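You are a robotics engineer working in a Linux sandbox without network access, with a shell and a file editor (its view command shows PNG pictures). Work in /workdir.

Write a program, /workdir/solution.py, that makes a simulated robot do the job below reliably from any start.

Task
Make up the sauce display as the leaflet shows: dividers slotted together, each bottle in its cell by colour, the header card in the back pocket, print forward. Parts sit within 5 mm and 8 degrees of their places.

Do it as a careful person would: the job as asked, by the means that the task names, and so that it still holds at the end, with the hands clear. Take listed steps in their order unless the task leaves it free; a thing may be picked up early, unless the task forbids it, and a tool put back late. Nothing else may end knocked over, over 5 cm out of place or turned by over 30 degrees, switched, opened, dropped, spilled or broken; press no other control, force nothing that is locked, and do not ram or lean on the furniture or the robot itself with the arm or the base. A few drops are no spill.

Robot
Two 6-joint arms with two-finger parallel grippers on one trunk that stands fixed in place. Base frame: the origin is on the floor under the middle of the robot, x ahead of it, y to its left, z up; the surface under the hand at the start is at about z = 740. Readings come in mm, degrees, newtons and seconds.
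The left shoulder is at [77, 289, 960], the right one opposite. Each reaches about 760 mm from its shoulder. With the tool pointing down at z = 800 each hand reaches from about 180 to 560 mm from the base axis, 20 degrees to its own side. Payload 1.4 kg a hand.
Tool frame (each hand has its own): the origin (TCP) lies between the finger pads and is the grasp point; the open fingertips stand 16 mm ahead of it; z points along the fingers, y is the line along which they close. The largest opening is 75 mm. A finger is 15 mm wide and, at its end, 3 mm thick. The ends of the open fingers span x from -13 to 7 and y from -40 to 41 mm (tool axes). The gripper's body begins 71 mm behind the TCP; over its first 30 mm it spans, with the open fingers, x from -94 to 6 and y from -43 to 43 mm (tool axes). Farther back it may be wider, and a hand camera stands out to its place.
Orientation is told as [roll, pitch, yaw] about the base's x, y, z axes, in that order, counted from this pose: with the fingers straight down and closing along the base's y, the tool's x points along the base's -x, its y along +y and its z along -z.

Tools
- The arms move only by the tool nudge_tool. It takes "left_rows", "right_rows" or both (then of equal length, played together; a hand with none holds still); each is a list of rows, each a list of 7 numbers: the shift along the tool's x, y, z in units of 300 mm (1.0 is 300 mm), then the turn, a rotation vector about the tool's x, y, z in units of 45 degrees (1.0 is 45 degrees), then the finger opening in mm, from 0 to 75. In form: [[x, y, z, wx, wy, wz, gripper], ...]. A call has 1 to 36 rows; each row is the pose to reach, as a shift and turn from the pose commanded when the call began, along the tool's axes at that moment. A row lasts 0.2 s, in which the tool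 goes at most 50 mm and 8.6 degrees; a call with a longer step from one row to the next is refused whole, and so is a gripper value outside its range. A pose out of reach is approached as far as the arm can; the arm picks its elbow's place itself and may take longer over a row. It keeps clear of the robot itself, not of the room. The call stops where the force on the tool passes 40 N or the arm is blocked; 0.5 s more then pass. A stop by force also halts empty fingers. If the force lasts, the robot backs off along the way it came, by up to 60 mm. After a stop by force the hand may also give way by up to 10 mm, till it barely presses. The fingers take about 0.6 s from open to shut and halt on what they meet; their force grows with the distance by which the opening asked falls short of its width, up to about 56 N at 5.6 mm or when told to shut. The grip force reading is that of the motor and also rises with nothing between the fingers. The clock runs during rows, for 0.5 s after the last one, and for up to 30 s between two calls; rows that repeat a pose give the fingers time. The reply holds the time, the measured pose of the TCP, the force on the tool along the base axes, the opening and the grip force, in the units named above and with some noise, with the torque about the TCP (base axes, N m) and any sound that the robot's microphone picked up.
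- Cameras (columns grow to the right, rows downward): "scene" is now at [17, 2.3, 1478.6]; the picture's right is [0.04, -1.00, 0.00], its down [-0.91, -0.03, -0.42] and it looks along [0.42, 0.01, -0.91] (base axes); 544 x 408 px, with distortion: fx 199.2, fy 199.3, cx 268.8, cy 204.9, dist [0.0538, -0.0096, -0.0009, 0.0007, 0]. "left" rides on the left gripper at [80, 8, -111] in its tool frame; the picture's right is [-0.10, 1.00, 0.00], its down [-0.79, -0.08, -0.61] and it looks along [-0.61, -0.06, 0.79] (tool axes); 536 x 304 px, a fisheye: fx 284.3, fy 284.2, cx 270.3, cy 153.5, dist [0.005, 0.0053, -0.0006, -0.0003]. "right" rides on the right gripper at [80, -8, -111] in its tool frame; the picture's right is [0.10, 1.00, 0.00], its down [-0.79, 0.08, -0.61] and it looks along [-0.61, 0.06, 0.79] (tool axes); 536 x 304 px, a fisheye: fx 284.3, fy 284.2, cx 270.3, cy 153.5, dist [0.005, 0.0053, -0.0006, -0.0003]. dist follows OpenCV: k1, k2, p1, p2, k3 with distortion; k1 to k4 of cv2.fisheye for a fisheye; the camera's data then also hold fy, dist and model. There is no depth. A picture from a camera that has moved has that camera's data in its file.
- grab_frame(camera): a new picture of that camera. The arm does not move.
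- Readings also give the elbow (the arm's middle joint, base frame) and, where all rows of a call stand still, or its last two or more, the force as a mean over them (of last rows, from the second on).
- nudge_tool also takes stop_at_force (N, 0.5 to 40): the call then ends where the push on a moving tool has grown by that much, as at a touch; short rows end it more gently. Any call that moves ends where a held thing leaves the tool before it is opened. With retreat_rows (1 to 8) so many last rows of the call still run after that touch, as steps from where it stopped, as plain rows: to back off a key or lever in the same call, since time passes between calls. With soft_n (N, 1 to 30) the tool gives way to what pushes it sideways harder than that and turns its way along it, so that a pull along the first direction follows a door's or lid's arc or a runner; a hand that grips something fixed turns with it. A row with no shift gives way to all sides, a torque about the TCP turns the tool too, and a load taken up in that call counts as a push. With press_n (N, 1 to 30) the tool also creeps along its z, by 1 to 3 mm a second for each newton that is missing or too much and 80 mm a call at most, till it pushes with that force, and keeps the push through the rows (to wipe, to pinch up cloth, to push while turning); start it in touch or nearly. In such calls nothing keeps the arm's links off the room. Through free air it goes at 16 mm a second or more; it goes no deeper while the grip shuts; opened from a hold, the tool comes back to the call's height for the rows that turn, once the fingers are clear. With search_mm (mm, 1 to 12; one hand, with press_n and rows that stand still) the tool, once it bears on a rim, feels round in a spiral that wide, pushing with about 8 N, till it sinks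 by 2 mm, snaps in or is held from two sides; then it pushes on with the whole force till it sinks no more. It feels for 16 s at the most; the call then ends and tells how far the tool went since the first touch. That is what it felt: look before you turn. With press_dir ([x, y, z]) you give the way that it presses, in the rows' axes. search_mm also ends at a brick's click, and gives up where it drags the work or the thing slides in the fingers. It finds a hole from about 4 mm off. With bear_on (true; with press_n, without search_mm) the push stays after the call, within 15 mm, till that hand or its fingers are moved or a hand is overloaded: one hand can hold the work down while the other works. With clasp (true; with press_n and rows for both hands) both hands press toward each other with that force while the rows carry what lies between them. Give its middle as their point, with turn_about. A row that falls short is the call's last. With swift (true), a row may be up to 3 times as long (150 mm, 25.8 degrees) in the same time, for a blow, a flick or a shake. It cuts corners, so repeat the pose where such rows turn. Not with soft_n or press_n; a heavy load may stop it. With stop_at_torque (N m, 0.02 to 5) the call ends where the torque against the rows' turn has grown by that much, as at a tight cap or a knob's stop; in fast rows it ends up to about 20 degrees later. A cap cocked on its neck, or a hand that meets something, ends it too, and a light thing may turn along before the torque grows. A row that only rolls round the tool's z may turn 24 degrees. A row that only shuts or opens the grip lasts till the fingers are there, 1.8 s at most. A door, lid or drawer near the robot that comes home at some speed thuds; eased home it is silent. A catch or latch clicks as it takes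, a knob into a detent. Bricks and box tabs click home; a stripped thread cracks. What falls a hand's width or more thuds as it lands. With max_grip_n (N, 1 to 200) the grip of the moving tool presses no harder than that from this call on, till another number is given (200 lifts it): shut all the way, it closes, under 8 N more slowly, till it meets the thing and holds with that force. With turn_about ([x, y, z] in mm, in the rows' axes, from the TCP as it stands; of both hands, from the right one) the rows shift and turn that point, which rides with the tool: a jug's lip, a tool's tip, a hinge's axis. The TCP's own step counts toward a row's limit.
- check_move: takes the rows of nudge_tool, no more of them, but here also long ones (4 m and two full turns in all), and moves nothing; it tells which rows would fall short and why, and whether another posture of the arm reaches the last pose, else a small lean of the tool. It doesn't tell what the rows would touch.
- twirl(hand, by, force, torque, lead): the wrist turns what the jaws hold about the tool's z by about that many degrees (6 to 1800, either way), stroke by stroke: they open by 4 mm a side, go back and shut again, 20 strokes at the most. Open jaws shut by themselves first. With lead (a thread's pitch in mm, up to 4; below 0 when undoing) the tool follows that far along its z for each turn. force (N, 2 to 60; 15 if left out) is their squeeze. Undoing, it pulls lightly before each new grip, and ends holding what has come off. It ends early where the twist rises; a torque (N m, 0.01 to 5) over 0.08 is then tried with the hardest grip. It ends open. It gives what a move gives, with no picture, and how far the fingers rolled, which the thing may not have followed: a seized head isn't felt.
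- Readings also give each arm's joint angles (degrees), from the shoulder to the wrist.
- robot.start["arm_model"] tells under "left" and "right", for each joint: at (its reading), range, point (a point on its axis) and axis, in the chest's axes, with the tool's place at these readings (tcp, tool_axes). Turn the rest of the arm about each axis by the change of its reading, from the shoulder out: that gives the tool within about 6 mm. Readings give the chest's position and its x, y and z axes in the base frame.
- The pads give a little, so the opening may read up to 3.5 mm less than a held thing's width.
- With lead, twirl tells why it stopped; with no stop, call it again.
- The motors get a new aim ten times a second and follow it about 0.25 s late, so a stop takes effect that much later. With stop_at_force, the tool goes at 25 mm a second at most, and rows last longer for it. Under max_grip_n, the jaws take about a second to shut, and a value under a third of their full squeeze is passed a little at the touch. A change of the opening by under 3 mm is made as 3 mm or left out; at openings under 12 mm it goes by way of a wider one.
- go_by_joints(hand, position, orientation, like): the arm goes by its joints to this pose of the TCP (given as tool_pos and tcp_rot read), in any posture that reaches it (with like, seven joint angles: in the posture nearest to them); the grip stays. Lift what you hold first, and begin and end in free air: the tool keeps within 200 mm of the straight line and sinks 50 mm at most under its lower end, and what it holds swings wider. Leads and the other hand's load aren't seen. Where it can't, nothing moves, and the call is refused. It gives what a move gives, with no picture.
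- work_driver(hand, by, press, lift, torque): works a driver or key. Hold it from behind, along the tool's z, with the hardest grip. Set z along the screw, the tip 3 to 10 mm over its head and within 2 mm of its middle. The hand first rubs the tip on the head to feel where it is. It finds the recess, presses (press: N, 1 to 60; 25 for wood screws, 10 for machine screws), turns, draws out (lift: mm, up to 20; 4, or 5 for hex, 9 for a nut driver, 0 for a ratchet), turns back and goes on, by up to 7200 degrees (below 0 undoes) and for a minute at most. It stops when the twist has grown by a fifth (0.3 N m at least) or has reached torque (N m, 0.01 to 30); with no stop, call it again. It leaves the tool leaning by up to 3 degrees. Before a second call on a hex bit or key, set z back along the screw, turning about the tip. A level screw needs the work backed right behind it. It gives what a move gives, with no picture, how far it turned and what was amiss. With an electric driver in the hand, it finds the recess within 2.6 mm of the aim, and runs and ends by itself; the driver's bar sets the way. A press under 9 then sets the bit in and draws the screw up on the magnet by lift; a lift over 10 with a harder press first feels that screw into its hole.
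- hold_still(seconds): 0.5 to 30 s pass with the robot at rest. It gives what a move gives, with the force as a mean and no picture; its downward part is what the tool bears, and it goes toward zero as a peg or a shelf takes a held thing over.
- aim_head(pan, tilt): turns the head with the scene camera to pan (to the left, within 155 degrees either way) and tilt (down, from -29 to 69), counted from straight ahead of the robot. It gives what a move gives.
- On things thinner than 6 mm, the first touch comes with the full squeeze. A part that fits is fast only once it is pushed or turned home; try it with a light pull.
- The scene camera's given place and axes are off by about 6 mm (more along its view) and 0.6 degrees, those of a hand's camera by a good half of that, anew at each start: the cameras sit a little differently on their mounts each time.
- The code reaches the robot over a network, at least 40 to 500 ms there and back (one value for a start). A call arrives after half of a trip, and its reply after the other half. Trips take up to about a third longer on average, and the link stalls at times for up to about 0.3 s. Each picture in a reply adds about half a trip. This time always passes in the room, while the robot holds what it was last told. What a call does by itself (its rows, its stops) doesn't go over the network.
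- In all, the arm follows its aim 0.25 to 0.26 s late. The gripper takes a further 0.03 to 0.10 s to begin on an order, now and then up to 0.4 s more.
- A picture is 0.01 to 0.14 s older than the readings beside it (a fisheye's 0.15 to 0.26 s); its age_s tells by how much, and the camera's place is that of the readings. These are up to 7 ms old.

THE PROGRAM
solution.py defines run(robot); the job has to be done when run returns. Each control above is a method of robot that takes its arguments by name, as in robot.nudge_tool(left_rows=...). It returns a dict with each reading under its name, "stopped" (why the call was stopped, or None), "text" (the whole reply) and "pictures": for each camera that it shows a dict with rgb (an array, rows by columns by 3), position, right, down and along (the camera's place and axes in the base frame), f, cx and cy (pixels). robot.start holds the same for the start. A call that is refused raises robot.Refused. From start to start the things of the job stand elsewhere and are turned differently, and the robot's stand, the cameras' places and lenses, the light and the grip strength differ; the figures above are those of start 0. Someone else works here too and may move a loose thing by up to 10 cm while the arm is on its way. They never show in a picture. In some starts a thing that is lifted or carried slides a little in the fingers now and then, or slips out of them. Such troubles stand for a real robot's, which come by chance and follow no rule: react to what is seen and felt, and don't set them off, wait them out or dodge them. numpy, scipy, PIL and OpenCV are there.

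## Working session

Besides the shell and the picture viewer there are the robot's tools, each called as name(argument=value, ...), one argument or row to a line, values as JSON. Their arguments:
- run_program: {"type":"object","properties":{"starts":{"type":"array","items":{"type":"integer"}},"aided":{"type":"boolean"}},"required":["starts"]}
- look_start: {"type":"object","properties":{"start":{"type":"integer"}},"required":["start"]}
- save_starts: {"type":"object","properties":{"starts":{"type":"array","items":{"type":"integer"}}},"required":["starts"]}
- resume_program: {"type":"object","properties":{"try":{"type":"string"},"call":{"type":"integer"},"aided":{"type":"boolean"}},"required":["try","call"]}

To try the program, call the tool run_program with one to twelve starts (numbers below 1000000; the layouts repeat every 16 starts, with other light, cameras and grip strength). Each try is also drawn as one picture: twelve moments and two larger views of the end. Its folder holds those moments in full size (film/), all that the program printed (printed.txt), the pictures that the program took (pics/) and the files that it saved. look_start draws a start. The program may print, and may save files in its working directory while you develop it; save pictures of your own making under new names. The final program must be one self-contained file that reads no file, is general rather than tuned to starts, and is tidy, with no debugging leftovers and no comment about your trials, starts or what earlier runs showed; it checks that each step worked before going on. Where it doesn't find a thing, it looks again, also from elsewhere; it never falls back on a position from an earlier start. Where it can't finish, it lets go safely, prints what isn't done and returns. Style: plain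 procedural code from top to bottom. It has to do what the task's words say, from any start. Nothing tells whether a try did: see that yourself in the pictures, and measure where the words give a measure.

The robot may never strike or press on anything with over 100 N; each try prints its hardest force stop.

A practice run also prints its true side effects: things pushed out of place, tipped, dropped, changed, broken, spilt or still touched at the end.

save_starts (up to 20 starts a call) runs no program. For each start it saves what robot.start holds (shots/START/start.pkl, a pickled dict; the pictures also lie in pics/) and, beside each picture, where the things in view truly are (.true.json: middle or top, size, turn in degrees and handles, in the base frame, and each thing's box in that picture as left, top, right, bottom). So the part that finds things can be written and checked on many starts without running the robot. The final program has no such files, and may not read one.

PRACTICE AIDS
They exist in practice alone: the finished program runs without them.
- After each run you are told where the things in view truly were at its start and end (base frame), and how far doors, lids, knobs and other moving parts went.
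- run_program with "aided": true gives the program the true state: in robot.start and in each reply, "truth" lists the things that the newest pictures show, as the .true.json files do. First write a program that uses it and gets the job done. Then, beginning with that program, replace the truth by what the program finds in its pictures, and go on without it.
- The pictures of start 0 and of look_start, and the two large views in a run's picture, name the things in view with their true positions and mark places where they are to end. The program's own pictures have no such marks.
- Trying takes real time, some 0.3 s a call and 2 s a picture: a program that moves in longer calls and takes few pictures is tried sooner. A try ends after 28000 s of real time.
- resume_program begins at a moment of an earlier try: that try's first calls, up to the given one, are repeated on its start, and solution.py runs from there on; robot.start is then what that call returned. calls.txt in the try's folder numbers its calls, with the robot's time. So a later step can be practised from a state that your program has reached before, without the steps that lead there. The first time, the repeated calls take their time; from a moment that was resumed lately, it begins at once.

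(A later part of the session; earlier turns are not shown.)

View /workdir/runs/027_start133/film.png

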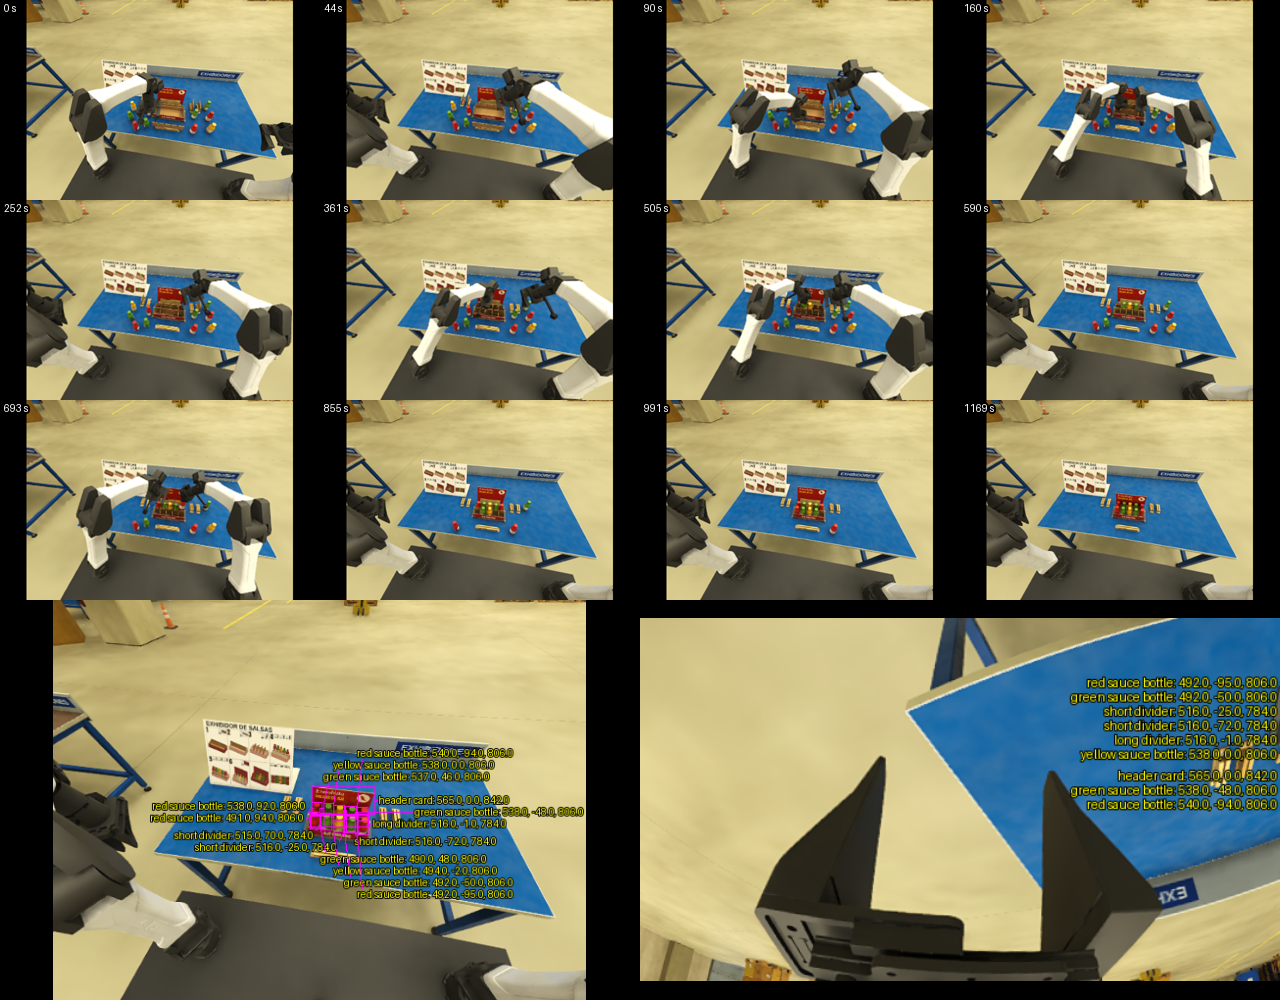

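```bash
cd /workdir; ls runs/027_start134/pics | head -40; cat runs/027_start134/printed.txt | head -20; wc -l src/*.py; cat src/g_station.py
```

```text
000_left.json
000_left.png
000_right.json
000_right.png
000_scene.json
000_scene.png
006_scene.json
006_scene.png
009_scene.json
009_scene.png
012_left.json
012_left.png
014_left.json
014_left.png
017_left.json
017_left.png
019_left.json
019_left.png
022_left.json
022_left.png
027_right.json
027_right.png
029_right.json
029_right.png
032_right.json
032_right.png
034_right.json
034_right.png
037_right.json
037_right.png
Stopped: the right hand's camera does not make out its fingers and the tray. Not in the tray: long divider, short divider, short divider, short divider, short divider, yellow, green, green, red, red, yellow, green, green, red, red, header card
   93 src/a_base.py
  137 src/b_model.py
  199 src/c_vision.py
  133 src/d_arm.py
  214 src/e_look.py
  188 src/f_move.py
  104 src/g_station.py
  194 src/h_plan.py
  421 src/i_job.py
  156 src/z_dev.py
 1839 total
# ---------------------------------------------------------------- getting to know the station

def head_pictures(job):
    """The head camera's picture as it stands, then with the head turned this way and that."""
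    yield grab(job, "scene")
    for pan, tilt in ((0, 55), (25, 50), (-25, 50)):
        take_readings(job, job.robot.aim_head(pan=pan, tilt=tilt))
        yield grab(job, "scene")


def find_station(job):
    """Sets job.base, the pose of the robot's base in the bench frame."""
    for picture in head_pictures(job):
        job.base = search_station(job, picture)
        camera = place_scene_camera(job, picture)
        if camera is not None:
            tray = given_camera(picture) @ inv(camera)
            job.base = inv(shift(*tray[:2, 3], BENCH_Z) @ turn("z", np.degrees(np.arctan2(tray[1, 0], tray[0, 0]))))
            return
    raise Trouble("the tray is not to be seen")


def free_arms(job):
    return [arm for arm in job.arms.values() if not arm.load]


def park(job):
    for arm in free_arms(job):
        travel(job, arm, parked(arm))


def survey(job):
    """Parks the arms and finds the standing bottles that are still to go in."""
    park(job)
    job.parts = [part for part in job.parts
                 if not is_bottle(part) or part.settled and (in_tray(part.pose) or is_lying(part))]
    left = {colour: 2 * LEAFLET_ROW.count(colour) - sum(part.kind.endswith(colour) for part in job.parts)
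            for colour in LEAFLET_ROW}
    best = []
    for picture in head_pictures(job):
        camera = place_scene_camera(job, picture)
        if camera is not None:
            best = max(best, find_bottles(job, picture, camera, left), key=len)
            if len(best) == sum(left.values()):
                break
    job.parts += best


def viewpoint(arm, target, azimuth, distance, height, aside, tilt):
    """The tool pose whose camera has the target beside the fingers, seen along the azimuth."""
    side = SIDE[arm.hand]
    tool = pointing(-side * (azimuth - aside), tilt)
    eye = apply(shift(*target[:2]) @ turn("z", -side * azimuth), (-distance, 0, height))
    return shift(*(eye - (tool @ arm.mount)[:3, 3])) @ tool


def calibrate(job, arm):
    """Shows the hand's camera its fingers and the station, from several sides."""
    cover, sure = spread([2.2, 2.2, 4.2, 0.3, 0.3, 0.3], arm.mount), 0
    for opening, stance in ((75, (25, 240, 340, 0, 25)), (30, (50, 260, 290, 30, 35)), (55, (70, 250, 260, 0, 45)),
                            (75, (20, 230, 270, 25, 15)), (40, (35, 300, 220, 0, 60))):
        pose = viewpoint(arm, (0, 40 * SIDE[arm.hand]), *stance)
        if strain(job, arm, [pose], 75, obstacles(job, arm)) < 2:
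            arm.opening = opening
            travel(job, arm, joints_at(job, arm, pose))
            picture = grab(job, arm.hand)
            cover = fit_mount(arm, picture, cover)
            sure += place_hand(job, arm, picture).sure
    travel(job, arm, parked(arm))
    if sure < 2 or cover[1, 1] > 1.5:
        raise Trouble(f"the {arm.hand} hand's camera does not make out its fingers and the tray")


def in_view(arm, tool, opening, part, hiding):
    """The share of a part's outline that the arm's camera would see from this tool pose."""
    camera, points = tool @ arm.mount, edge_points(solids_of([part]))[::6]
    hiding = hiding + STATION + placed(gripper(opening), tool)
    return (in_picture(arm.lens, project(arm.lens, camera, points)) & in_sight(hiding, camera, points)).mean()


def viewpoints(job, arm, part, around, hiding):
    """The postures from which the arm's camera sees the part, the best first."""
    options = []
    for azimuth, distance, aside, height in product((20, 35, 50, 65, 80), (210, 250, 300, 360), (-35, 35), (90, 170)):
        pose = viewpoint(arm, part.pose[:3, 3], azimuth, distance, height + 0.6 * distance, aside, 30)
        cost = strain(job, arm, [pose], 75, around) + abs(azimuth - 60) / 60 + distance / 200 + height / 300
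        if cost < np.inf:
            options.append((cost - 3 * in_view(arm, pose, 75, part, hiding), joints_at(job, arm, pose)))
    return [joints for _, joints in sorted(options, key=lambda option: option[0])]


def look_round(job, part, guesses):
    """Looks for the part from several places, with whichever hand is free. True if it is near one of the guesses."""
    pose, hiding = guesses[0][0], solids_of(all_but(job, part))
    for arm in sorted(free_arms(job), key=lambda arm: -SIDE[arm.hand] * pose[1, 3]):
        arm.opening = 75
        for joints in viewpoints(job, arm, new_part(part.kind, pose), obstacles(job, arm), hiding)[:7:6]:
            travel(job, arm, joints)
            if locate(job, [look(job, arm)], part, guesses):
                return True
        travel(job, arm, parked(arm))
    return False
```

```bash
cd /workdir; cat src/a_base.py src/b_model.py src/c_vision.py
```

```text
"""Make up the sauce display: dividers, two rows of bottles, header card.

All poses are 4x4 matrices in the bench frame: its origin is on the bench top under
the middle of the tray, x points to the tray's back, y to its left, z up (mm, degrees).
The pictures are matched against a model of the work station. That tells where the
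hands truly are and how a part sits in the fingers.
"""
from functools import cache
from itertools import product
from types import SimpleNamespace

import cv2
import numpy as np
from scipy.ndimage import gaussian_filter1d
from scipy.spatial.distance import cdist
from scipy.spatial.transform import Rotation

SIDE = {"left": 1, "right": -1}
BENCH_Z, BENCH_FRONT = 740.0, -210.0
PITCH = 47.4                    # from cell to cell
FLOOR, RIM, POCKET_RIM = 9.5, 57.5, 69.5
POCKET_X = 51.2
STAND_FLOOR = 6.0
DIVIDER_H, CARD_H, BOTTLE_H = 68.0, 185.0, 112.0
LEAFLET_ROW = ("red", "green", "yellow", "green", "red")


class Trouble(Exception):
    """A step did not work out."""


# ---------------------------------------------------------------- poses

def shift(x=0.0, y=0.0, z=0.0):
    pose = np.eye(4)
    pose[:3, 3] = x, y, z
    return pose


def turn(axis, angle):
    cos, sin = np.cos(np.radians(angle)), np.sin(np.radians(angle))
    i, j = {"x": (1, 2), "y": (2, 0), "z": (0, 1)}[axis]
    pose = np.eye(4)
    pose[i, i], pose[i, j], pose[j, i], pose[j, j] = cos, -sin, sin, cos
    return pose


DOWN = np.diag([-1.0, 1.0, -1.0, 1.0])
inv = np.linalg.inv
norm = np.linalg.norm


def pointing(azimuth, tilt):
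    """Fingers closing level, leaning from straight down by tilt towards the azimuth."""
    return turn("z", azimuth) @ turn("y", -tilt) @ DOWN


def apply(pose, points):
    return np.asarray(points, float) @ pose[:3, :3].T + pose[:3, 3]


def displaced(pose, step):
    """The pose shifted by step[:3] and turned about its own origin by step[3:], in outer axes."""
    out = pose.copy()
    out[:3, :3] = Rotation.from_rotvec(step[3:], degrees=True).as_matrix() @ pose[:3, :3]
    out[:3, 3] += step[:3]
    return out


def motion(step, pivot):
    """The rigid motion that displaces things by a step about the pivot."""
    return displaced(shift(*pivot), step) @ shift(*-pivot)


def difference(start, end):
    """The step that displaces start to end."""
    spin = Rotation.from_matrix(end[:3, :3] @ start[:3, :3].T).as_rotvec(degrees=True)
    return np.r_[end[:3, 3] - start[:3, 3], spin]


def lever(arm):
    """Carries a small step over to a point that lies at arm from the step's origin."""
    out = np.eye(6)
    out[:3, 3:] = np.radians(np.cross(np.eye(3), arm)).T
    return out


def spread(sigmas, pose=np.eye(4)):
    """Covariance of a step, from its standard deviations along the axes of a pose."""
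    axes = np.kron(np.eye(2), pose[:3, :3])
    return axes @ np.diag(np.square(sigmas)) @ axes.T


# ---------------------------------------------------------------- shapes of things

PAINTS = {                      # colour of a face that looks up, and of one that looks sideways
    "bench": ((20, 75, 135), (20, 75, 135)),
    "board": ((205, 150, 80), (135, 88, 38)),
    "tray floor": ((185, 135, 68), (135, 88, 38)),
    "wood": ((165, 128, 58), (112, 86, 38)),
    "steel": ((66, 72, 70), (36, 42, 46)),
    "finger": ((38, 38, 36), (38, 38, 36)),
    "red": ((205, 45, 38), (150, 23, 21)),
    "green": ((95, 150, 38), (58, 107, 23)),
    "yellow": ((230, 175, 40), (185, 130, 20)),
    "backdrop": ((130, 130, 130), (130, 130, 130)),
    "unknown": ((np.nan,) * 3, (np.nan,) * 3),
}
PRINT = (115, 15, 22)


def loft(low, high, paint, printed=(), gap=5.0):
    """A convex solid between two rings of corners, with sample points along its edges."""
    low, high = np.array(low, float), np.array(high, float)
    low2, high2 = np.roll(low, -1, 0), np.roll(high, -1, 0)
    middle = (low + high).mean(0) / 2
    lids = [np.cross(ring[1] - ring[0], ring[2] - ring[0]) for ring in (low, high)]
    normals = np.vstack([np.cross(high2 - low, high - low2), lids])
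    spots = np.vstack([(low + low2 + high + high2) / 4, low[0], high[0]])
    normals *= (np.sign(((spots - middle) * normals).sum(1)) / norm(normals, axis=1))[:, None]
    colours = np.where(normals[:, 2:] > 0.7, *np.array(PAINTS[paint], float))
    colours[list(printed)] = PRINT
    starts, runs = np.vstack([low, high, low]), np.vstack([low2 - low, high2 - high, high - low])
    lengths = norm(runs, axis=1)
    counts = (lengths / gap + 0.7).astype(int) * (paint not in ("bench", "unknown"))
    edge = np.repeat(np.arange(len(counts)), counts)
    along = (np.arange(len(edge)) - (np.cumsum(counts) - counts)[edge] + 0.5) / counts[edge]
    return dict(normals=normals, offsets=(spots * normals).sum(1), colours=colours, middle=middle,
                radius=norm(np.vstack([low, high]) - middle, axis=1).max(),
                points=starts[edge] + runs[edge] * along[:, None], tangents=runs[edge] / lengths[edge, None])


def oblong(xs, ys, z):
    (x0, x1), (y0, y1) = sorted(xs), sorted(ys)
    return [(x0, y0, z), (x0, y1, z), (x1, y1, z), (x1, y0, z)]


def block(xs, ys, zs, paint, printed=()):
    """Its faces are numbered: 0 front, 1 left, 2 back, 3 right."""
    return loft(oblong(xs, ys, zs[0]), oblong(xs, ys, zs[1]), paint, printed)


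def bottle(colour, corners=28):
    """A bottle that stands on z = 0."""
    angles = np.arange(corners) * 2 * np.pi / corners
    rings = [np.c_[r * np.cos(angles), r * np.sin(angles), np.full(corners, z)] for r, z in BOTTLE_PROFILE]
    return [loft(rings[i], rings[i + 1], colour, gap=3.0) for i in (0, 1, 2, 4)]


def lying(heading):
    """The pose of a bottle that lies with its shoulder over the origin and its cap towards the heading."""
    return shift(z=BOTTLE_PROFILE[0][0]) @ turn("z", heading) @ turn("y", 90) @ shift(z=-75)


def placed(solids, pose):
    axes, out = pose[:3, :3], []
    for solid in solids:
        normals = solid["normals"] @ axes.T
        out.append(dict(solid, normals=normals, offsets=solid["offsets"] + normals @ pose[:3, 3],
                        middle=apply(pose, solid["middle"]), points=apply(pose, solid["points"]),
                        tangents=solid["tangents"] @ axes.T))
    return out


def edge_points(solids):
    return np.vstack([solid["points"] for solid in solids])


def stand(half_length, height, foot):
    """A wooden stand that holds a board along its y."""
    rails = [block((s * 2.3, s * 12), (-half_length, half_length), (6, height), "wood") for s in (-1, 1)]
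    return rails + [block((-14, 14), (-foot, foot), (0, 5.8), "wood")]


def slotted(half_length, slots, from_top):
    """A divider along its y, standing on z = 0."""
    heights = (33.0, 62.5, DIVIDER_H) if from_top else (35.0, 5.5, 0.0)
    solid_part = (0, heights[0]) if from_top else (heights[0], DIVIDER_H)
    out = [block((-1.5, 1.5), (-half_length, half_length), solid_part, "board")]
    for a, b in zip([None] + slots, slots + [None]):
        rings = [oblong((-1.5, 1.5), (-half_length if a is None else a + w, half_length if b is None else b - w), z)
                 for w, z in zip((2.2, 2.2, 5.2), heights)]
        out += [loft(rings[0], rings[1], "board"), loft(rings[1], rings[2], "board")]
    return out


SLOTS = [PITCH * k for k in (-1.5, -0.5, 0.5, 1.5)]
MOUTHS = [(0, y, DIVIDER_H - 3) for y in SLOTS]
LONG_STAND, CARD_STAND = shift(-130, 0, STAND_FLOOR), shift(125, 0, STAND_FLOOR)
SHORT_STANDS = [shift(95, y, STAND_FLOOR) @ turn("z", 90) for y in (-250, -195, 195, 250)]
BENCH = [block((-190, 440), (-650, 650), (-30, 0), "bench")]
LEAFLET = [loft(oblong((165, 440), (40, 650), 0), oblong((270, 440), (40, 650), 400), "unknown")]
STATION = [block((-49, -46), (-117.2, 117.2), (6, RIM), "board", [0]),
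           block((46, 49), (-117.2, 117.2), (6, RIM), "board"),
           block((53.5, 56.5), (-117.2, 117.2), (6, POCKET_RIM), "board"),
           block((-49, 56), (117.2, 120.2), (6, RIM), "board", [0, 1]),
           block((-49, 56), (-120.2, -117.2), (6, RIM), "board", [0, 3]),
           block((-46, 46), (-117.2, 117.2), (6, FLOOR - 0.1), "tray floor"),
           block((-57.5, 64.7), (-142.7, 142.7), (0, 6), "steel"),
           block((-57.5, 64.7), (120.2, 128.3), (6, 20.3), "steel"),
           block((-57.5, 64.7), (-128.3, -120.2), (6, 20.3), "steel")]
STATION += placed(stand(80, 21.2, 94), shift(-130)) + placed(stand(90, 54.3, 104), shift(125))
for place in SHORT_STANDS:
    STATION += placed(stand(35, 21.2, 49), shift(z=-STAND_FLOOR) @ place)

BOTTLE_PROFILE = [(20.5, 0), (20.5, 69.8), (10.5, 88.9), (10.5, 93.6), (12.35, 93.6), (12.35, 111.4)]
SHAPES = {"long divider": slotted(116, SLOTS, True), "short divider": slotted(45, [0.0], False),
          "header card": [block((-1.5, 1.5), (-115.5, 115.5), (0, CARD_H), "board", [0])]}
FALLEN = {colour: "fallen " + colour for colour in LEAFLET_ROW}
BOTTLES = {kind: bottle(colour) for colour in LEAFLET_ROW for kind in (colour, FALLEN[colour])}
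SHAPES.update(BOTTLES)
HEIGHTS = {"long divider": DIVIDER_H, "short divider": DIVIDER_H, "header card": CARD_H}
HEIGHTS.update(dict.fromkeys(BOTTLES, BOTTLE_H))

# One finger, level by level: z, x towards the camera, x away from it, inner y, outer y.
FINGER = [(16, 6.8, -3.7, 0.1, 2.7), (7, 6.9, -11.9, 0, 4.2), (-11, 7, -29.2, 1, 7.4), (-50, 7.1, -61.9, 3.2, 23.5)]


def gripper(opening, paint="finger", margin=0.0):
    """The fingers in the tool frame, and the body behind them."""
    half = opening / 2
    out = [block((-95, 10), (-half - 30, half + 30), (-100, -47), "unknown"),
           block((-95, 10), (-60, 60), (-190, -66), "unknown")]
    for s in (-1, 1):
        rings = [oblong((near + margin, far - margin), (s * (half + a - margin), s * (half + b + margin)), z + margin)
                 for z, near, far, a, b in FINGER]
        out += [loft(a, b, paint, gap=2.0) for a, b in zip(rings, rings[1:])]
    return out


# ---------------------------------------------------------------- matching pictures with the model

FAR = 1e4                       # the depth of a ray that meets nothing


def distort(picture, x, y):
    k1, k2, p1, p2, k3 = picture["dist"]
    r2 = x * x + y * y
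    gain = 1 + r2 * (k1 + r2 * (k2 + r2 * k3))
    return x * gain + 2 * p1 * x * y + p2 * (r2 + 2 * x * x), y * gain + p1 * (r2 + 2 * y * y) + 2 * p2 * x * y


def fisheye_gain(picture, angle):
    return 1 + sum(k * angle ** (2 * i + 2) for i, k in enumerate(picture["dist"]))


def project(picture, camera, points):
    """Pixels of bench points; far outside the picture for those that the lens can't see."""
    x, y, z = np.moveaxis((points - camera[:3, 3]) @ camera[:3, :3], -1, 0)
    radius = np.hypot(x, y) + 1e-9
    angle = np.arctan2(radius, z)
    if picture["model"] == "fisheye":
        scale = angle * fisheye_gain(picture, angle) / radius
        x, y = x * scale, y * scale
    else:
        x, y = distort(picture, x / np.maximum(z, 1), y / np.maximum(z, 1))
    pixels = np.stack([picture["f"] * x + picture["cx"], picture["fy"] * y + picture["cy"]], -1)
    return np.where(angle[..., None] < 1.1, pixels, -1000.0)


def rays(picture, camera, pixels):
    u, v = (pixels[..., 0] - picture["cx"]) / picture["f"], (pixels[..., 1] - picture["cy"]) / picture["fy"]
    if picture["model"] == "fisheye":
        angle = radius = np.hypot(u, v) + 1e-9
        for _ in range(3):
            angle = radius / fisheye_gain(picture, angle)
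        ways = np.stack([u * np.sin(angle) / radius, v * np.sin(angle) / radius, np.cos(angle)], -1)
    else:
        x, y = u, v
        for _ in range(6):
            xd, yd = distort(picture, x, y)
            x, y = x + u - xd, y + v - yd
        ways = np.stack([x, y, np.ones_like(x)], -1)
    return (ways / norm(ways, axis=-1, keepdims=True)) @ camera[:3, :3].T


def in_picture(picture, pixels, border=3):
    height, width = picture["rgb"].shape[:2]
    return ((pixels > border) & (pixels < np.array([width, height]) - 1 - border)).all(-1)


def cast(solids, eye, ways):
    """Distance to, and colour of, the first solid along each ray."""
    shape, ways = ways.shape[:-1], ways.reshape(-1, 3)
    depth, colour = np.full(len(ways), FAR), np.full((len(ways), 3), np.nan)
    for solid in solids:
        to = solid["middle"] - eye
        room = to @ to - solid["radius"] ** 2
        near = np.flatnonzero(ways @ to > np.sqrt(room)) if room > 0 else np.arange(len(ways))
        if not len(near):
            continue
        slope = solid["normals"] @ ways[near].T + 1e-12
        reach = (solid["offsets"] - solid["normals"] @ eye)[:, None] / slope
        entries = np.where(slope < 0, reach, -1e9)
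        entry = entries.max(0)
        hit = (entry > 0) & (entry < np.where(slope > 0, reach, 1e9).min(0)) & (entry < depth[near])
        depth[near[hit]] = entry[hit]
        colour[near[hit]] = solid["colours"][entries[:, hit].argmax(0)]
    return depth.reshape(shape), colour.reshape(*shape, 3)


def in_sight(solids, camera, points, slack=1.0):
    ways = points - camera[:3, 3]
    distance = norm(ways, axis=-1)
    return cast(solids, camera[:3, 3], ways / distance[..., None])[0] > distance - slack


def pixel_flow(picture, camera, points, pivot):
    """How the pixels of points move with each part of a small step about the pivot."""
    moves = [np.broadcast_to(e, points.shape) for e in np.eye(3)]
    moves += [np.radians(np.cross(e, points - pivot)) for e in np.eye(3)]
    pixels = project(picture, camera, points)
    return np.stack([(project(picture, camera, points + 0.01 * m) - pixels) * 100 for m in moves], -1).clip(-200, 200)


def hues(rgb):
    """How blue, how red and how warm each pixel is, from 0 to 1."""
    r, g, b = np.moveaxis(rgb.astype(np.float32), -1, 0)
    return np.stack([((b - r) / (b + r + 25) - 0.15) * 5, ((r - g) / (r + g + 15) - 0.35) * 6,
                     ((r - b) / (r + b + 25) - 0.15) * 5], -1).clip(0, 1)


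def fit_areas(picture, camera, others, body, pivot, cover, blurs=(6, 6, 4, 4, 2.5, 2.5, 1.5, 1.5), cell=4):
    """Rough fit: the step about the pivot that lays the body's blurred colour areas over the picture's."""
    height, width = (n // cell for n in picture["rgb"].shape[:2])
    seen = cv2.resize(hues(picture["rgb"]), (width, height), interpolation=cv2.INTER_AREA)
    ways = rays(picture, camera, np.dstack(np.meshgrid(np.arange(width), np.arange(height))) * cell + (cell - 1) / 2)
    behind, backdrop = cast(others, camera[:3, 3], ways)
    step, prior = np.zeros(6), inv(cover)
    for blur in blurs:
        depth, colour = cast(placed(body, motion(step, pivot)), camera[:3, 3], ways)
        mine = depth < behind
        colour = np.where(mine[..., None], colour, backdrop)
        known = np.isfinite(colour[..., 0]).astype(np.float32)
        weight = cv2.GaussianBlur(known, (0, 0), blur)[..., None] + 1e-3
        model, real = (cv2.GaussianBlur(image * known[..., None], (0, 0), blur) / weight
                       for image in (hues(np.nan_to_num(colour)), seen))
        slope = np.stack(np.gradient((model + real) / 2, cell, axis=(1, 0)), -1)
        use = mine & (known > 0) & (np.abs(slope).sum((2, 3)) > 0.002)
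        flow = pixel_flow(picture, camera, camera[:3, 3] + ways[use] * depth[use, None], pivot + step[:3])
        jacobian, miss = (slope[use] @ flow).reshape(-1, 6), (model - real)[use].ravel()
        weighted = jacobian.T / (1 + (miss / 0.5) ** 2) / (0.4 * blur) ** 2
        step += np.linalg.solve(weighted @ jacobian + prior, weighted @ miss - prior @ step)
    return step


def match_edges(picture, camera, solids, points, tangents, reach, any_colour):
    """For each edge point in sight: its index, its normal in the picture, and the likeness of the
    model's colour profile to the picture's at half-pixel steps along that normal. With any_colour, a
    profile of the right shape counts too, as for a glossy bottle or a board in front of the leaflet."""
    pixels = project(picture, camera, points)
    index = np.flatnonzero(in_picture(picture, pixels))
    index = index[in_sight(solids, camera, points[index], 0.7)]
    along = project(picture, camera, points[index] + 0.1 * tangents[index]) - pixels[index]
    along /= norm(along, axis=1, keepdims=True) + 1e-12
    across = along[:, ::-1] * (-1, 1)

    def profile(offsets):
        ways = rays(picture, camera, pixels[index, None] + across[:, None] * offsets[:, None])
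        depth, colour = cast(solids, camera[:3, 3], ways)
        return np.where(depth[..., None] < FAR, colour, PAINTS["backdrop"][0] if any_colour else np.nan)

    keep = np.abs(np.diff(profile(np.array([-0.12, 0.12])), axis=1)).sum((1, 2)) > 30
    index, along, across = index[keep], along[keep], across[keep]
    model = profile(np.arange(-4.75, 5, 0.5))
    keep = np.isfinite(model).all((1, 2))
    index, along, across = index[keep], along[keep], across[keep]
    if not len(index):
        return index, across, np.zeros((0, 4 * reach + 1))
    model = np.diff(gaussian_filter1d(model[keep], 1.5, axis=1, mode="nearest"), axis=1)[:, 2:-2]
    offsets = np.arange(-3.75 - reach, 4 + reach, 0.5)
    line = pixels[index, None] + across[:, None] * offsets[:, None]
    image = picture["rgb"].astype(np.float32)
    real = sum(cv2.remap(image, (line + a * along[:, None]).astype(np.float32), None, cv2.INTER_LINEAR,
                         borderMode=cv2.BORDER_REPLICATE) for a in (-1.5, 0, 1.5)) / 3
    real = np.lib.stride_tricks.sliding_window_view(np.diff(real, axis=1), model.shape[1], axis=1)
    likeness = np.einsum("ntc,nsct->ns", model, real)
    if any_colour:
        main = model[np.arange(len(model)), norm(model, axis=2).argmax(1)]
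        shape = np.einsum("ntc,nc->nt", model, main) / (norm(main, axis=1, keepdims=True) + 1e-6)
        likeness = np.maximum(likeness, 0.85 * norm(np.einsum("nt,nsct->nsc", shape, real), axis=2))
    return index, across, likeness / np.sqrt(((model ** 2).sum((1, 2))[:, None] + 1) * ((real ** 2).sum((2, 3)) + 60))


def best_offsets(likeness, reach):
    """Offset in pixels and height of each line's best match, near ones first."""
    offsets = np.arange(-reach, reach + 0.1, 0.5)
    best = (likeness - 0.15 * (offsets / reach) ** 2).argmax(1).clip(1, len(offsets) - 2)
    a, b, c = (likeness[np.arange(len(best)), best + k] for k in (-1, 0, 1))
    return offsets[best] + ((a - c) / (2 * np.minimum(a - 2 * b + c, -1e-6))).clip(-1, 1) / 2, b


def fit_edges(picture, camera, others, body, pivot, cover, step=np.zeros(6), reaches=(5, 3, 2), any_colour=False):
    """Fine fit: the body's step about the pivot, the information that the picture holds about it,
    how many edge points should be in sight, and the share of them that were found."""
    prior = inv(cover)
    for reach in reaches:
        solids = placed(body, motion(step, pivot))
        points, tangents = edge_points(solids), np.vstack([solid["tangents"] for solid in solids])
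        index, across, likeness = match_edges(picture, camera, others + solids, points, tangents, reach, any_colour)
        offsets, height = best_offsets(likeness, reach)
        jacobian = np.einsum("na,nab->nb", across, pixel_flow(picture, camera, points[index], pivot + step[:3]))
        more = np.zeros(6)
        for scale in np.geomspace(reach / 1.5, max(0.6, reach / 6), 6):
            weight = ((height - 0.5) * 3).clip(0, 1) / (1 + ((offsets - jacobian @ more) / scale) ** 2) ** 2
            weighted = jacobian.T * weight / (2 * scale) ** 2
            more = np.linalg.solve(weighted @ jacobian + prior, weighted @ offsets - prior @ step)
        step = step + more
    found = np.sum((height > 0.6) & (np.abs(offsets - jacobian @ more) < 1))
    return SimpleNamespace(step=step, info=weighted @ jacobian, count=len(index), share=found / max(len(index), 1))


def fit(picture, camera, others, body, pivot, cover, enough, any_colour=False):
    """The fine fit; if it finds too small a share of the edges, once more after a rough fit."""
    best = fit_edges(picture, camera, others, body, pivot, cover, any_colour=any_colour)
    if best.share < enough and best.count:
        step = fit_areas(picture, camera, others, body, pivot, cover)
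        second = fit_edges(picture, camera, others, body, pivot, cover, step, (8, 5, 3, 2), any_colour)
        best = max(best, second, key=lambda found: found.share)
    return best


def given_camera(picture):
    """The camera's pose in the base frame, as the robot reads it."""
    pose = shift(*picture["position"])
    pose[:3, :3] = Rotation.from_matrix(np.array([picture["right"], picture["down"], picture["along"]]).T).as_matrix()
    return pose
```

```bash
cd /workdir; cat src/d_arm.py src/e_look.py
```

```text
# ---------------------------------------------------------------- where the arms are

LINKS = [(shift(), "z"), (shift(20), "y"), (shift(z=264), "y"),
         (shift(245, 0, 60), "y"), (shift(74), "z"), (shift(), "x")]
FLANGE = shift(166.3, 0, -44) @ turn("y", 90)
UPPER_ARM, FOREARM, FOREARM_ANGLE = 264.0, np.hypot(245, 60), np.degrees(np.arctan2(245, 60))
# The left arm's range; swung farther inward, its forearm would meet the trunk.
LIMITS = np.array([(-68, 120), (-88, 118), (13 - FOREARM_ANGLE, 154 - FOREARM_ANGLE),
                   (-88, 88), (-88, 88), (-118, 118)])

# How large the errors of an arm may be: of the base's place, of the tool's place on the wrist, of each
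# joint's zero, its sag under load, its play under load, its scale, and a remainder that holds only nearby.
ERROR_SIZES = np.r_[10, 10, 6, 0.2, 0.2, 0.8, 2, 2, 2, 0.5, 0.5, 0.5,
                    [2.0] * 6, [0.7] * 6, [0.15] * 6, [0.3] * 6, 0.1, 0.08, 0.08, 0.12, 0.12, 0.12]


def shoulder(hand):
    return shift(60, 300 * SIDE[hand], 960)


def link_frames(hand, joints):
    """The frame of each joint and then the tool's, in the base frame."""
    frames = [shoulder(hand)]
    for (offset, axis), angle in zip(LINKS, joints):
        frames.append(frames[-1] @ offset @ turn(axis, angle))
    return np.array(frames[1:] + [frames[-1] @ FLANGE])


def joints_for(hand, tool):
    """The joint angles for a tool pose in the base frame. Out of reach, the elbow is all but straight."""
    wrist = inv(shoulder(hand)) @ tool @ inv(FLANGE)
    swing = np.degrees(np.arctan2(wrist[1, 3], wrist[0, 3]))
    wrist = turn("z", -swing) @ wrist
    pitch, yaw = np.arctan2(-wrist[2, 0], wrist[0, 0]), np.arcsin(wrist[1, 0].clip(-1, 1))
    roll = np.arctan2(-wrist[1, 2], wrist[1, 1])
    out, up = wrist[0, 3] - 20 - 74 * np.cos(pitch), wrist[2, 3] + 74 * np.sin(pitch)
    stretch = (out ** 2 + up ** 2 - UPPER_ARM ** 2 - FOREARM ** 2) / (2 * UPPER_ARM * FOREARM)
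    bend = np.arccos(np.clip(stretch, -1, 0.997))
    lean = np.degrees(np.arctan2(out, up) - np.arctan2(FOREARM * np.sin(bend), UPPER_ARM + FOREARM * np.cos(bend)))
    elbow = np.degrees(bend) - FOREARM_ANGLE
    return np.array([swing, lean, elbow, np.degrees(pitch) - lean - elbow, np.degrees(yaw), np.degrees(roll)])


def joint_room(hand, joints):
    joints = joints * (SIDE[hand], 1, 1, 1, 1, 1)
    return np.minimum(joints - LIMITS[:, 0], LIMITS[:, 1] - joints)


def within_reach(hand, tool):
    """The tool pose itself, or the nearest one that the joints allow."""
    joints = joints_for(hand, tool)
    joints[3:] = joints[3:].clip(LIMITS[3:, 0] + 0.5, LIMITS[3:, 1] - 0.5)
    return link_frames(hand, joints)[-1]


def error_basis(job, arm, joints):
    """The tool pose that these joint readings stand for, and how each error displaces it."""
    frames = job.base @ link_frames(arm.hand, joints)
    tool, origins = frames[-1], frames[:6, :3, 3]
    axes = frames[np.arange(6), :3, [2, 1, 1, 1, 2, 0]]
    by_joint = np.vstack([np.radians(np.cross(axes, tool[:3, 3] - origins)).T, axes.T])
    weights = ((apply(tool, (-44, 0, -100)), 0.8, 6), (origins[3], 0.9, 3), (origins[2], 1.2, 2))
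    load = sum(mass * (np.arange(6) < borne) * np.cross(at - origins, axes)[:, 2] for at, mass, borne in weights) / 100
    gains = (1, load, np.tanh(load / 0.05), np.radians(joints), 1)
    return tool, np.hstack([lever(tool[:3, 3]), np.kron(np.eye(2), tool[:3, :3])] + [by_joint * gain for gain in gains])


def tool_pose(job, arm, joints=None):
    """Where the tool truly is, now or at the given joint readings."""
    tool, basis = error_basis(job, arm, arm.joints if joints is None else joints)
    return displaced(tool, basis @ arm.errors)


def tool_doubt(job, arm):
    """The covariance of the tool's true pose."""
    basis = error_basis(job, arm, arm.joints)[1]
    return basis @ arm.cover @ basis.T


def reading_for(job, arm, goal):
    """What the tool pose will read when the tool is truly at the goal."""
    reading = inv(job.base) @ goal
    for _ in range(3):
        basis = error_basis(job, arm, joints_for(arm.hand, reading))[1]
        reading = inv(job.base) @ displaced(goal, -basis @ arm.errors)
    return reading


def joints_at(job, arm, goal):
    return joints_for(arm.hand, reading_for(job, arm, goal))


def learn(job, arm, seen, info):
    """Takes in that the best fit to a picture, which holds that much information, puts the tool at seen."""
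    tool, basis = error_basis(job, arm, arm.joints)
    gain = arm.cover @ basis.T
    arm.errors = arm.errors + gain @ np.linalg.solve(basis @ gain, difference(tool, seen) - basis @ arm.errors)
    arm.cover = arm.cover - gain @ info @ np.linalg.solve(np.eye(6) + basis @ gain @ info, gain.T)
    arm.cover = (arm.cover + arm.cover.T) / 2
    carry_load(job, arm)


def carry_load(job, arm):
    if arm.load:
        arm.load.pose = tool_pose(job, arm) @ arm.grip


def take_readings(job, reply):
    """Notes where the arms read. The farther an arm has moved, the less holds of what was learnt only for nearby."""
    for hand, arm in job.arms.items():
        roll, pitch, yaw = reply[hand + "_tcp_rot"]
        arm.reading = shift(*reply[hand + "_tool_pos"]) @ turn("z", yaw) @ turn("y", pitch) @ turn("x", roll) @ DOWN
        arm.gap = reply[hand + "_finger_gap"]
        joints = joints_for(hand, arm.reading)
        moved = np.abs(joints - arm.joints)
        kept = np.r_[np.ones(len(ERROR_SIZES) - 6), np.exp(-0.02 - moved / 10 - norm(moved) / 30)]
        arm.errors = arm.errors * kept
        arm.cover = arm.cover * np.outer(kept, kept) + np.diag((1 - kept ** 2) * ERROR_SIZES ** 2)
        arm.joints = joints
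        carry_load(job, arm)


def other_arm(job, arm):
    return job.arms["left" if arm.hand == "right" else "right"]


def new_arm(hand, lens):
    """An arm with its camera's place (mount), the part that it holds (load) and that part's pose in the tool (grip)."""
    mount = shift(80, 8 * SIDE[hand], -111) @ turn("z", 90 + 5.6 * SIDE[hand]) @ turn("x", -37.8)
    return SimpleNamespace(hand=hand, lens=lens, mount=mount, joints=np.zeros(6), opening=75.0, load=None, grip=None,
                           errors=np.zeros(len(ERROR_SIZES)), cover=np.diag(ERROR_SIZES ** 2))


# ---------------------------------------------------------------- looking

def new_part(kind, pose):
    """A part is settled while it rests at a known place, confirmed once it was found there again after a mishap,
    and done when it is in its seat."""
    return SimpleNamespace(kind=kind, pose=pose, settled=True, confirmed=False, done=False)


def is_bottle(part):
    return part.kind in BOTTLES


def is_lying(part):
    return part.pose[2, 2] < 0.5


def in_tray(pose):
    return abs(pose[0, 3]) < 60 and abs(pose[1, 3]) < 120


def solids_of(parts):
    return [solid for part in parts for solid in placed(SHAPES[part.kind], part.pose)]


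def all_but(job, *parts):
    return [other for other in job.parts if not any(other is part for part in parts)]


def hand_masks(job, looking=None):
    """The grippers, as things that hide what lies behind them."""
    return [solid for arm in job.arms.values()
            for solid in placed(gripper(arm.gap, "unknown", 1 if arm is looking else 4), tool_pose(job, arm))]


def landmarks(job):
    """The solids whose places are known well enough to place a camera by, and the other parts' solids."""
    marks = [part for part in job.parts if not is_bottle(part) and part.settled]
    return BENCH + STATION + solids_of(marks), solids_of(all_but(job, *marks))


def grab(job, camera):
    return job.robot.grab_frame(camera=camera)["pictures"][camera]


def place_hand(job, arm, picture):
    """Learns from a picture of the hand's camera where the hand truly is, and gives that view."""
    tool = tool_pose(job, arm)
    marks, rest = landmarks(job)
    found = fit(picture, tool @ arm.mount, rest + hand_masks(job, arm), marks, tool[:3, 3], tool_doubt(job, arm), 0.7)
    sure = found.count >= 40 and found.share > 0.55
    if sure:
        learn(job, arm, inv(motion(found.step, tool[:3, 3])) @ tool, found.info)
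    return SimpleNamespace(picture=picture, camera=tool_pose(job, arm) @ arm.mount, arm=arm, sure=sure)


def look(job, arm):
    return place_hand(job, arm, grab(job, arm.hand))


def pivot_of(part):
    return apply(part.pose, (0, 0, HEIGHTS[part.kind] / 2))


def fit_part(job, view, part, cover):
    """Moves the part to where the view shows it, trusting it least along the line of sight.
    Gives the fit, with whether it is sure and the covariance that remains."""
    others = BENCH + STATION + solids_of(all_but(job, part)) + hand_masks(job, view.arm)
    found = fit(view.picture, view.camera, others, solids_of([part]), pivot_of(part), cover, 0.7, True)
    found.sure, found.cover = found.count >= 15 and found.share > 0.45, cover
    if found.sure:
        sight = np.r_[pivot_of(part) - view.camera[:3, 3], 0, 0, 0]
        view_doubt = spread([0.3, 0.3, 0.3, 0.15, 0.15, 0.15]) + np.outer(sight, sight) * 0.012 ** 2
        trust = inv(np.eye(6) + found.info @ view_doubt)
        found.cover = inv(inv(cover) + trust @ found.info)
        part.pose = motion(found.cover @ trust @ (inv(cover) + found.info) @ found.step, pivot_of(part)) @ part.pose
    return found


def locate(job, views, part, guesses):
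    """Fits the part to all the views, from one guess (a pose and its covariance) after the other, until little
    speaks against one. True if it was seen; if not, it stays where it was thought to be."""
    bar, best, seen = 0, part.pose, False
    for part.pose, cover in guesses:
        fits = []
        for view in sorted(views, key=lambda view: not view.sure):
            fits.append(fit_part(job, view, part, fits[-1].cover if fits else cover))
        share = (sum(f.share * f.count for f in fits) + 3) / (sum(f.count for f in fits) + 4)
        if any(f.sure for f in fits) and share > bar:
            best, seen = part.pose, True
        if share > 0.7:
            break
        bar = max(bar, share + 0.08, 0.6)
    part.pose = best
    return seen


def fit_mount(arm, picture, cover):
    """Corrects the camera's place on the gripper from the outline of the fingers; gives the covariance that remains."""
    picture = dict(picture, rgb=np.repeat(picture["rgb"].max(2, keepdims=True), 3, 2).clip(0, 130))
    wide = (-3000, 3000)
    backdrop = [block(wide, wide, (150, 160), "backdrop"), block((-210, -200), wide, wide, "backdrop")]
    pivot = arm.mount[:3, 3]
    found = fit_edges(picture, arm.mount, backdrop, gripper(arm.gap), pivot, cover, reaches=(18, 14, 8, 4, 2))
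    if found.share < 0.6:
        return cover
    arm.mount = inv(motion(found.step, pivot)) @ arm.mount
    return inv(inv(cover) + found.info)


def pixel_grid(picture):
    height, width = picture["rgb"].shape[:2]
    return np.dstack(np.meshgrid(np.arange(width), np.arange(height))).astype(float)


def sample(image, pixels):
    """The image's values at an n by m array of pixels, zero outside."""
    batches = np.array_split(pixels.astype(np.float32), len(pixels) // 30000 + 1)
    return np.concatenate([cv2.remap(image, batch, None, cv2.INTER_LINEAR) for batch in batches])


def search_station(job, picture):
    """Tries the station's colour pattern all over the bench: the best guess of job.base."""
    camera, middle = shift(z=-BENCH_Z) @ given_camera(picture), shift(500)
    ways = rays(picture, camera, pixel_grid(picture)[::4, ::4].reshape(-1, 2))
    depth, colours = cast(placed(landmarks(job)[0], middle), camera[:3, 3], ways)
    points = camera[:3, 3] + ways * depth[:, None] - middle[:3, 3]
    near = (np.abs(points) < (200, 220, 200)).all(1)
    points, pattern = points[near], hues(colours[near]) - hues(colours[near]).mean(0)
    seen = cv2.GaussianBlur(hues(picture["rgb"]), (0, 0), 2)
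    spots = np.array([(x, y, 0) for x in range(300, 750, 15) for y in range(-300, 301, 15)])
    yaws = range(-30, 31, 10)
    tried = (project(picture, camera, spots[:, None] + apply(turn("z", yaw), points)) for yaw in yaws)
    scores = np.array([np.einsum("snc,nc->s", sample(seen, pixels), pattern) for pixels in tried])
    yaw, spot = np.unravel_index(scores.argmax(), scores.shape)
    return inv(shift(*spots[spot]) @ shift(z=BENCH_Z) @ turn("z", yaws[yaw]))


def place_scene_camera(job, picture):
    """The head camera's pose from the station in its picture, or None."""
    camera = job.base @ given_camera(picture)
    marks, rest = landmarks(job)
    back = lever(-camera[:3, 3])
    cover = back @ spread([6, 6, 9, 0.6, 0.6, 0.6], camera) @ back.T + spread([15, 15, 3, 0.1, 0.1, 4])
    step = fit_areas(picture, camera, rest, marks, np.zeros(3), cover, (3, 3, 2, 2, 1.2, 1.2), 2)
    found = fit_edges(picture, camera, rest + hand_masks(job), marks, np.zeros(3), cover, step, (3, 2, 2))
    return inv(motion(found.step, np.zeros(3))) @ camera if found.share > 0.5 else None


def sauce_colours(rgb):
    """How well each pixel goes with a red, a green and a yellow bottle, from 0 to 1."""
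    hue, saturation, value = cv2.split(cv2.cvtColor(np.nan_to_num(rgb).astype(np.float32) / 255, cv2.COLOR_RGB2HSV))
    hue = (hue + 60) % 360 - 60
    bands = {"red": (-25, 16, 0.45), "green": (68, 150, 0.4), "yellow": (32, 64, 0.47)}
    return {colour: (np.minimum(hue - low, high - hue) / 6 + 0.5).clip(0, 1)
            * ((saturation - full) * 8 + 0.5).clip(0, 1) * ((value - 0.1) * 10).clip(0, 1)
            for colour, (low, high, full) in bands.items()}


def bottle_probes(picture, camera, sauces, fallen):
    """The places and stances in which a bottle may be where the picture shows a sauce's colour. For each,
    points that would lie inside its outline and points just outside it; and +1 or a penalty for each such point."""
    spots = np.array([(x, y, 0.0) for x in range(-280, 320, 5) for y in range(-520, 521, 5)
                      if abs(x) > 70 or abs(y) > 150])
    stances = np.array([lying(heading) for heading in range(0, 360, 15)] if fallen else [shift()])
    on_axis = [project(picture, camera, spots[:, None] + stances[:, :3] @ (0, 0, height, 1)) for height in (7, 75, 106)]
    spot, stance = np.nonzero(sum(sample(image, pixels) for image in sauces.values() for pixels in on_axis) > 0.3)
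    spots, stances = spots[spot], stances[stance]
    inside = [(0, 108), (-7, 106), (7, 106), (0, 95), (0, 82), (-10, 72), (10, 72), (-14, 64), (14, 64), (0, 68)]
    inside += [(-11, 7), (11, 7)] * fallen
    outside = [(-21, 108), (21, 108), (-29, 70), (29, 70), (0, 143)]
    aside, height = np.array(inside + outside, float).T[..., None]
    feet, axes = (spots + stances[:, :3, 3])[:, None], stances[:, None, :3, 2]
    across = np.cross(feet - camera[:3, 3], axes)
    points = feet + across / norm(across, axis=-1, keepdims=True) * aside + axes * height
    return spots, stances, points, np.r_[np.ones(len(inside)), np.full(len(outside), -0.8)]


def find_bottles(job, picture, camera, wanted, fallen=False):
    """Tries a standing or a fallen bottle all over the bench. Gives the best fits, as many as wanted of each colour."""
    sauces = {colour: image for colour, image in sauce_colours(picture["rgb"]).items() if colour in wanted}
    spots, stances, points, signs = bottle_probes(picture, camera, sauces, fallen)
    if not len(spots):
        return []
    pixels, distance = project(picture, camera, points), norm(points - camera[:3, 3], axis=-1)
    seen = {colour: sample(image, pixels) for colour, image in sauces.items()}
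    ways, solids = rays(picture, camera, pixel_grid(picture)), STATION + solids_of(job.parts)
    usable, found = {colour: in_picture(picture, pixels) * 1.0 for colour in seen}, []
    while len(found) < sum(wanted.values()):
        depth, colours = cast(solids, camera[:3, 3], ways)
        clear = sample(depth.astype(np.float32), pixels) > distance
        if found:
            colours[depth < FAR] = PAINTS[found[-1].kind][0]
        alike = sauce_colours(colours)
        for colour in seen:
            usable[colour] *= clear * (1 - sample(cv2.dilate(alike[colour], np.ones((3, 3))), pixels))
        scores = {colour: (seen[colour] * usable[colour]) @ signs / (usable[colour] @ (signs > 0) + 2)
                  for colour in seen if sum(part.kind == colour for part in found) < wanted[colour]}
        colour = max(scores, key=lambda colour: scores[colour].max())
        best = scores[colour].argmax()
        if scores[colour][best] < 0.5:
            break
        near = norm(spots - spots[best], axis=1)
        spot = np.average(spots, 0, (near < 20) * (scores[colour] - scores[colour][best] + 0.1).clip(0))
        others = BENCH + LEAFLET + STATION + solids_of(job.parts + found) + hand_masks(job)
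        exact = fit_edges(picture, camera, others, placed(SHAPES[colour], shift(*spot) @ stances[best]), spot,
                          spread([8, 8, 0.01, 0.01, 0.01, 10 if fallen else 0.01]), reaches=(2, 2, 2), any_colour=True)
        if exact.share > 0.25:
            found.append(new_part(colour, motion(exact.step, spot) @ shift(*spot) @ stances[best]))
            solids = solids_of(found[-1:])
        for weights in usable.values():
            weights[near < (38 if exact.share > 0.25 else 15)] = 0
    return found
```

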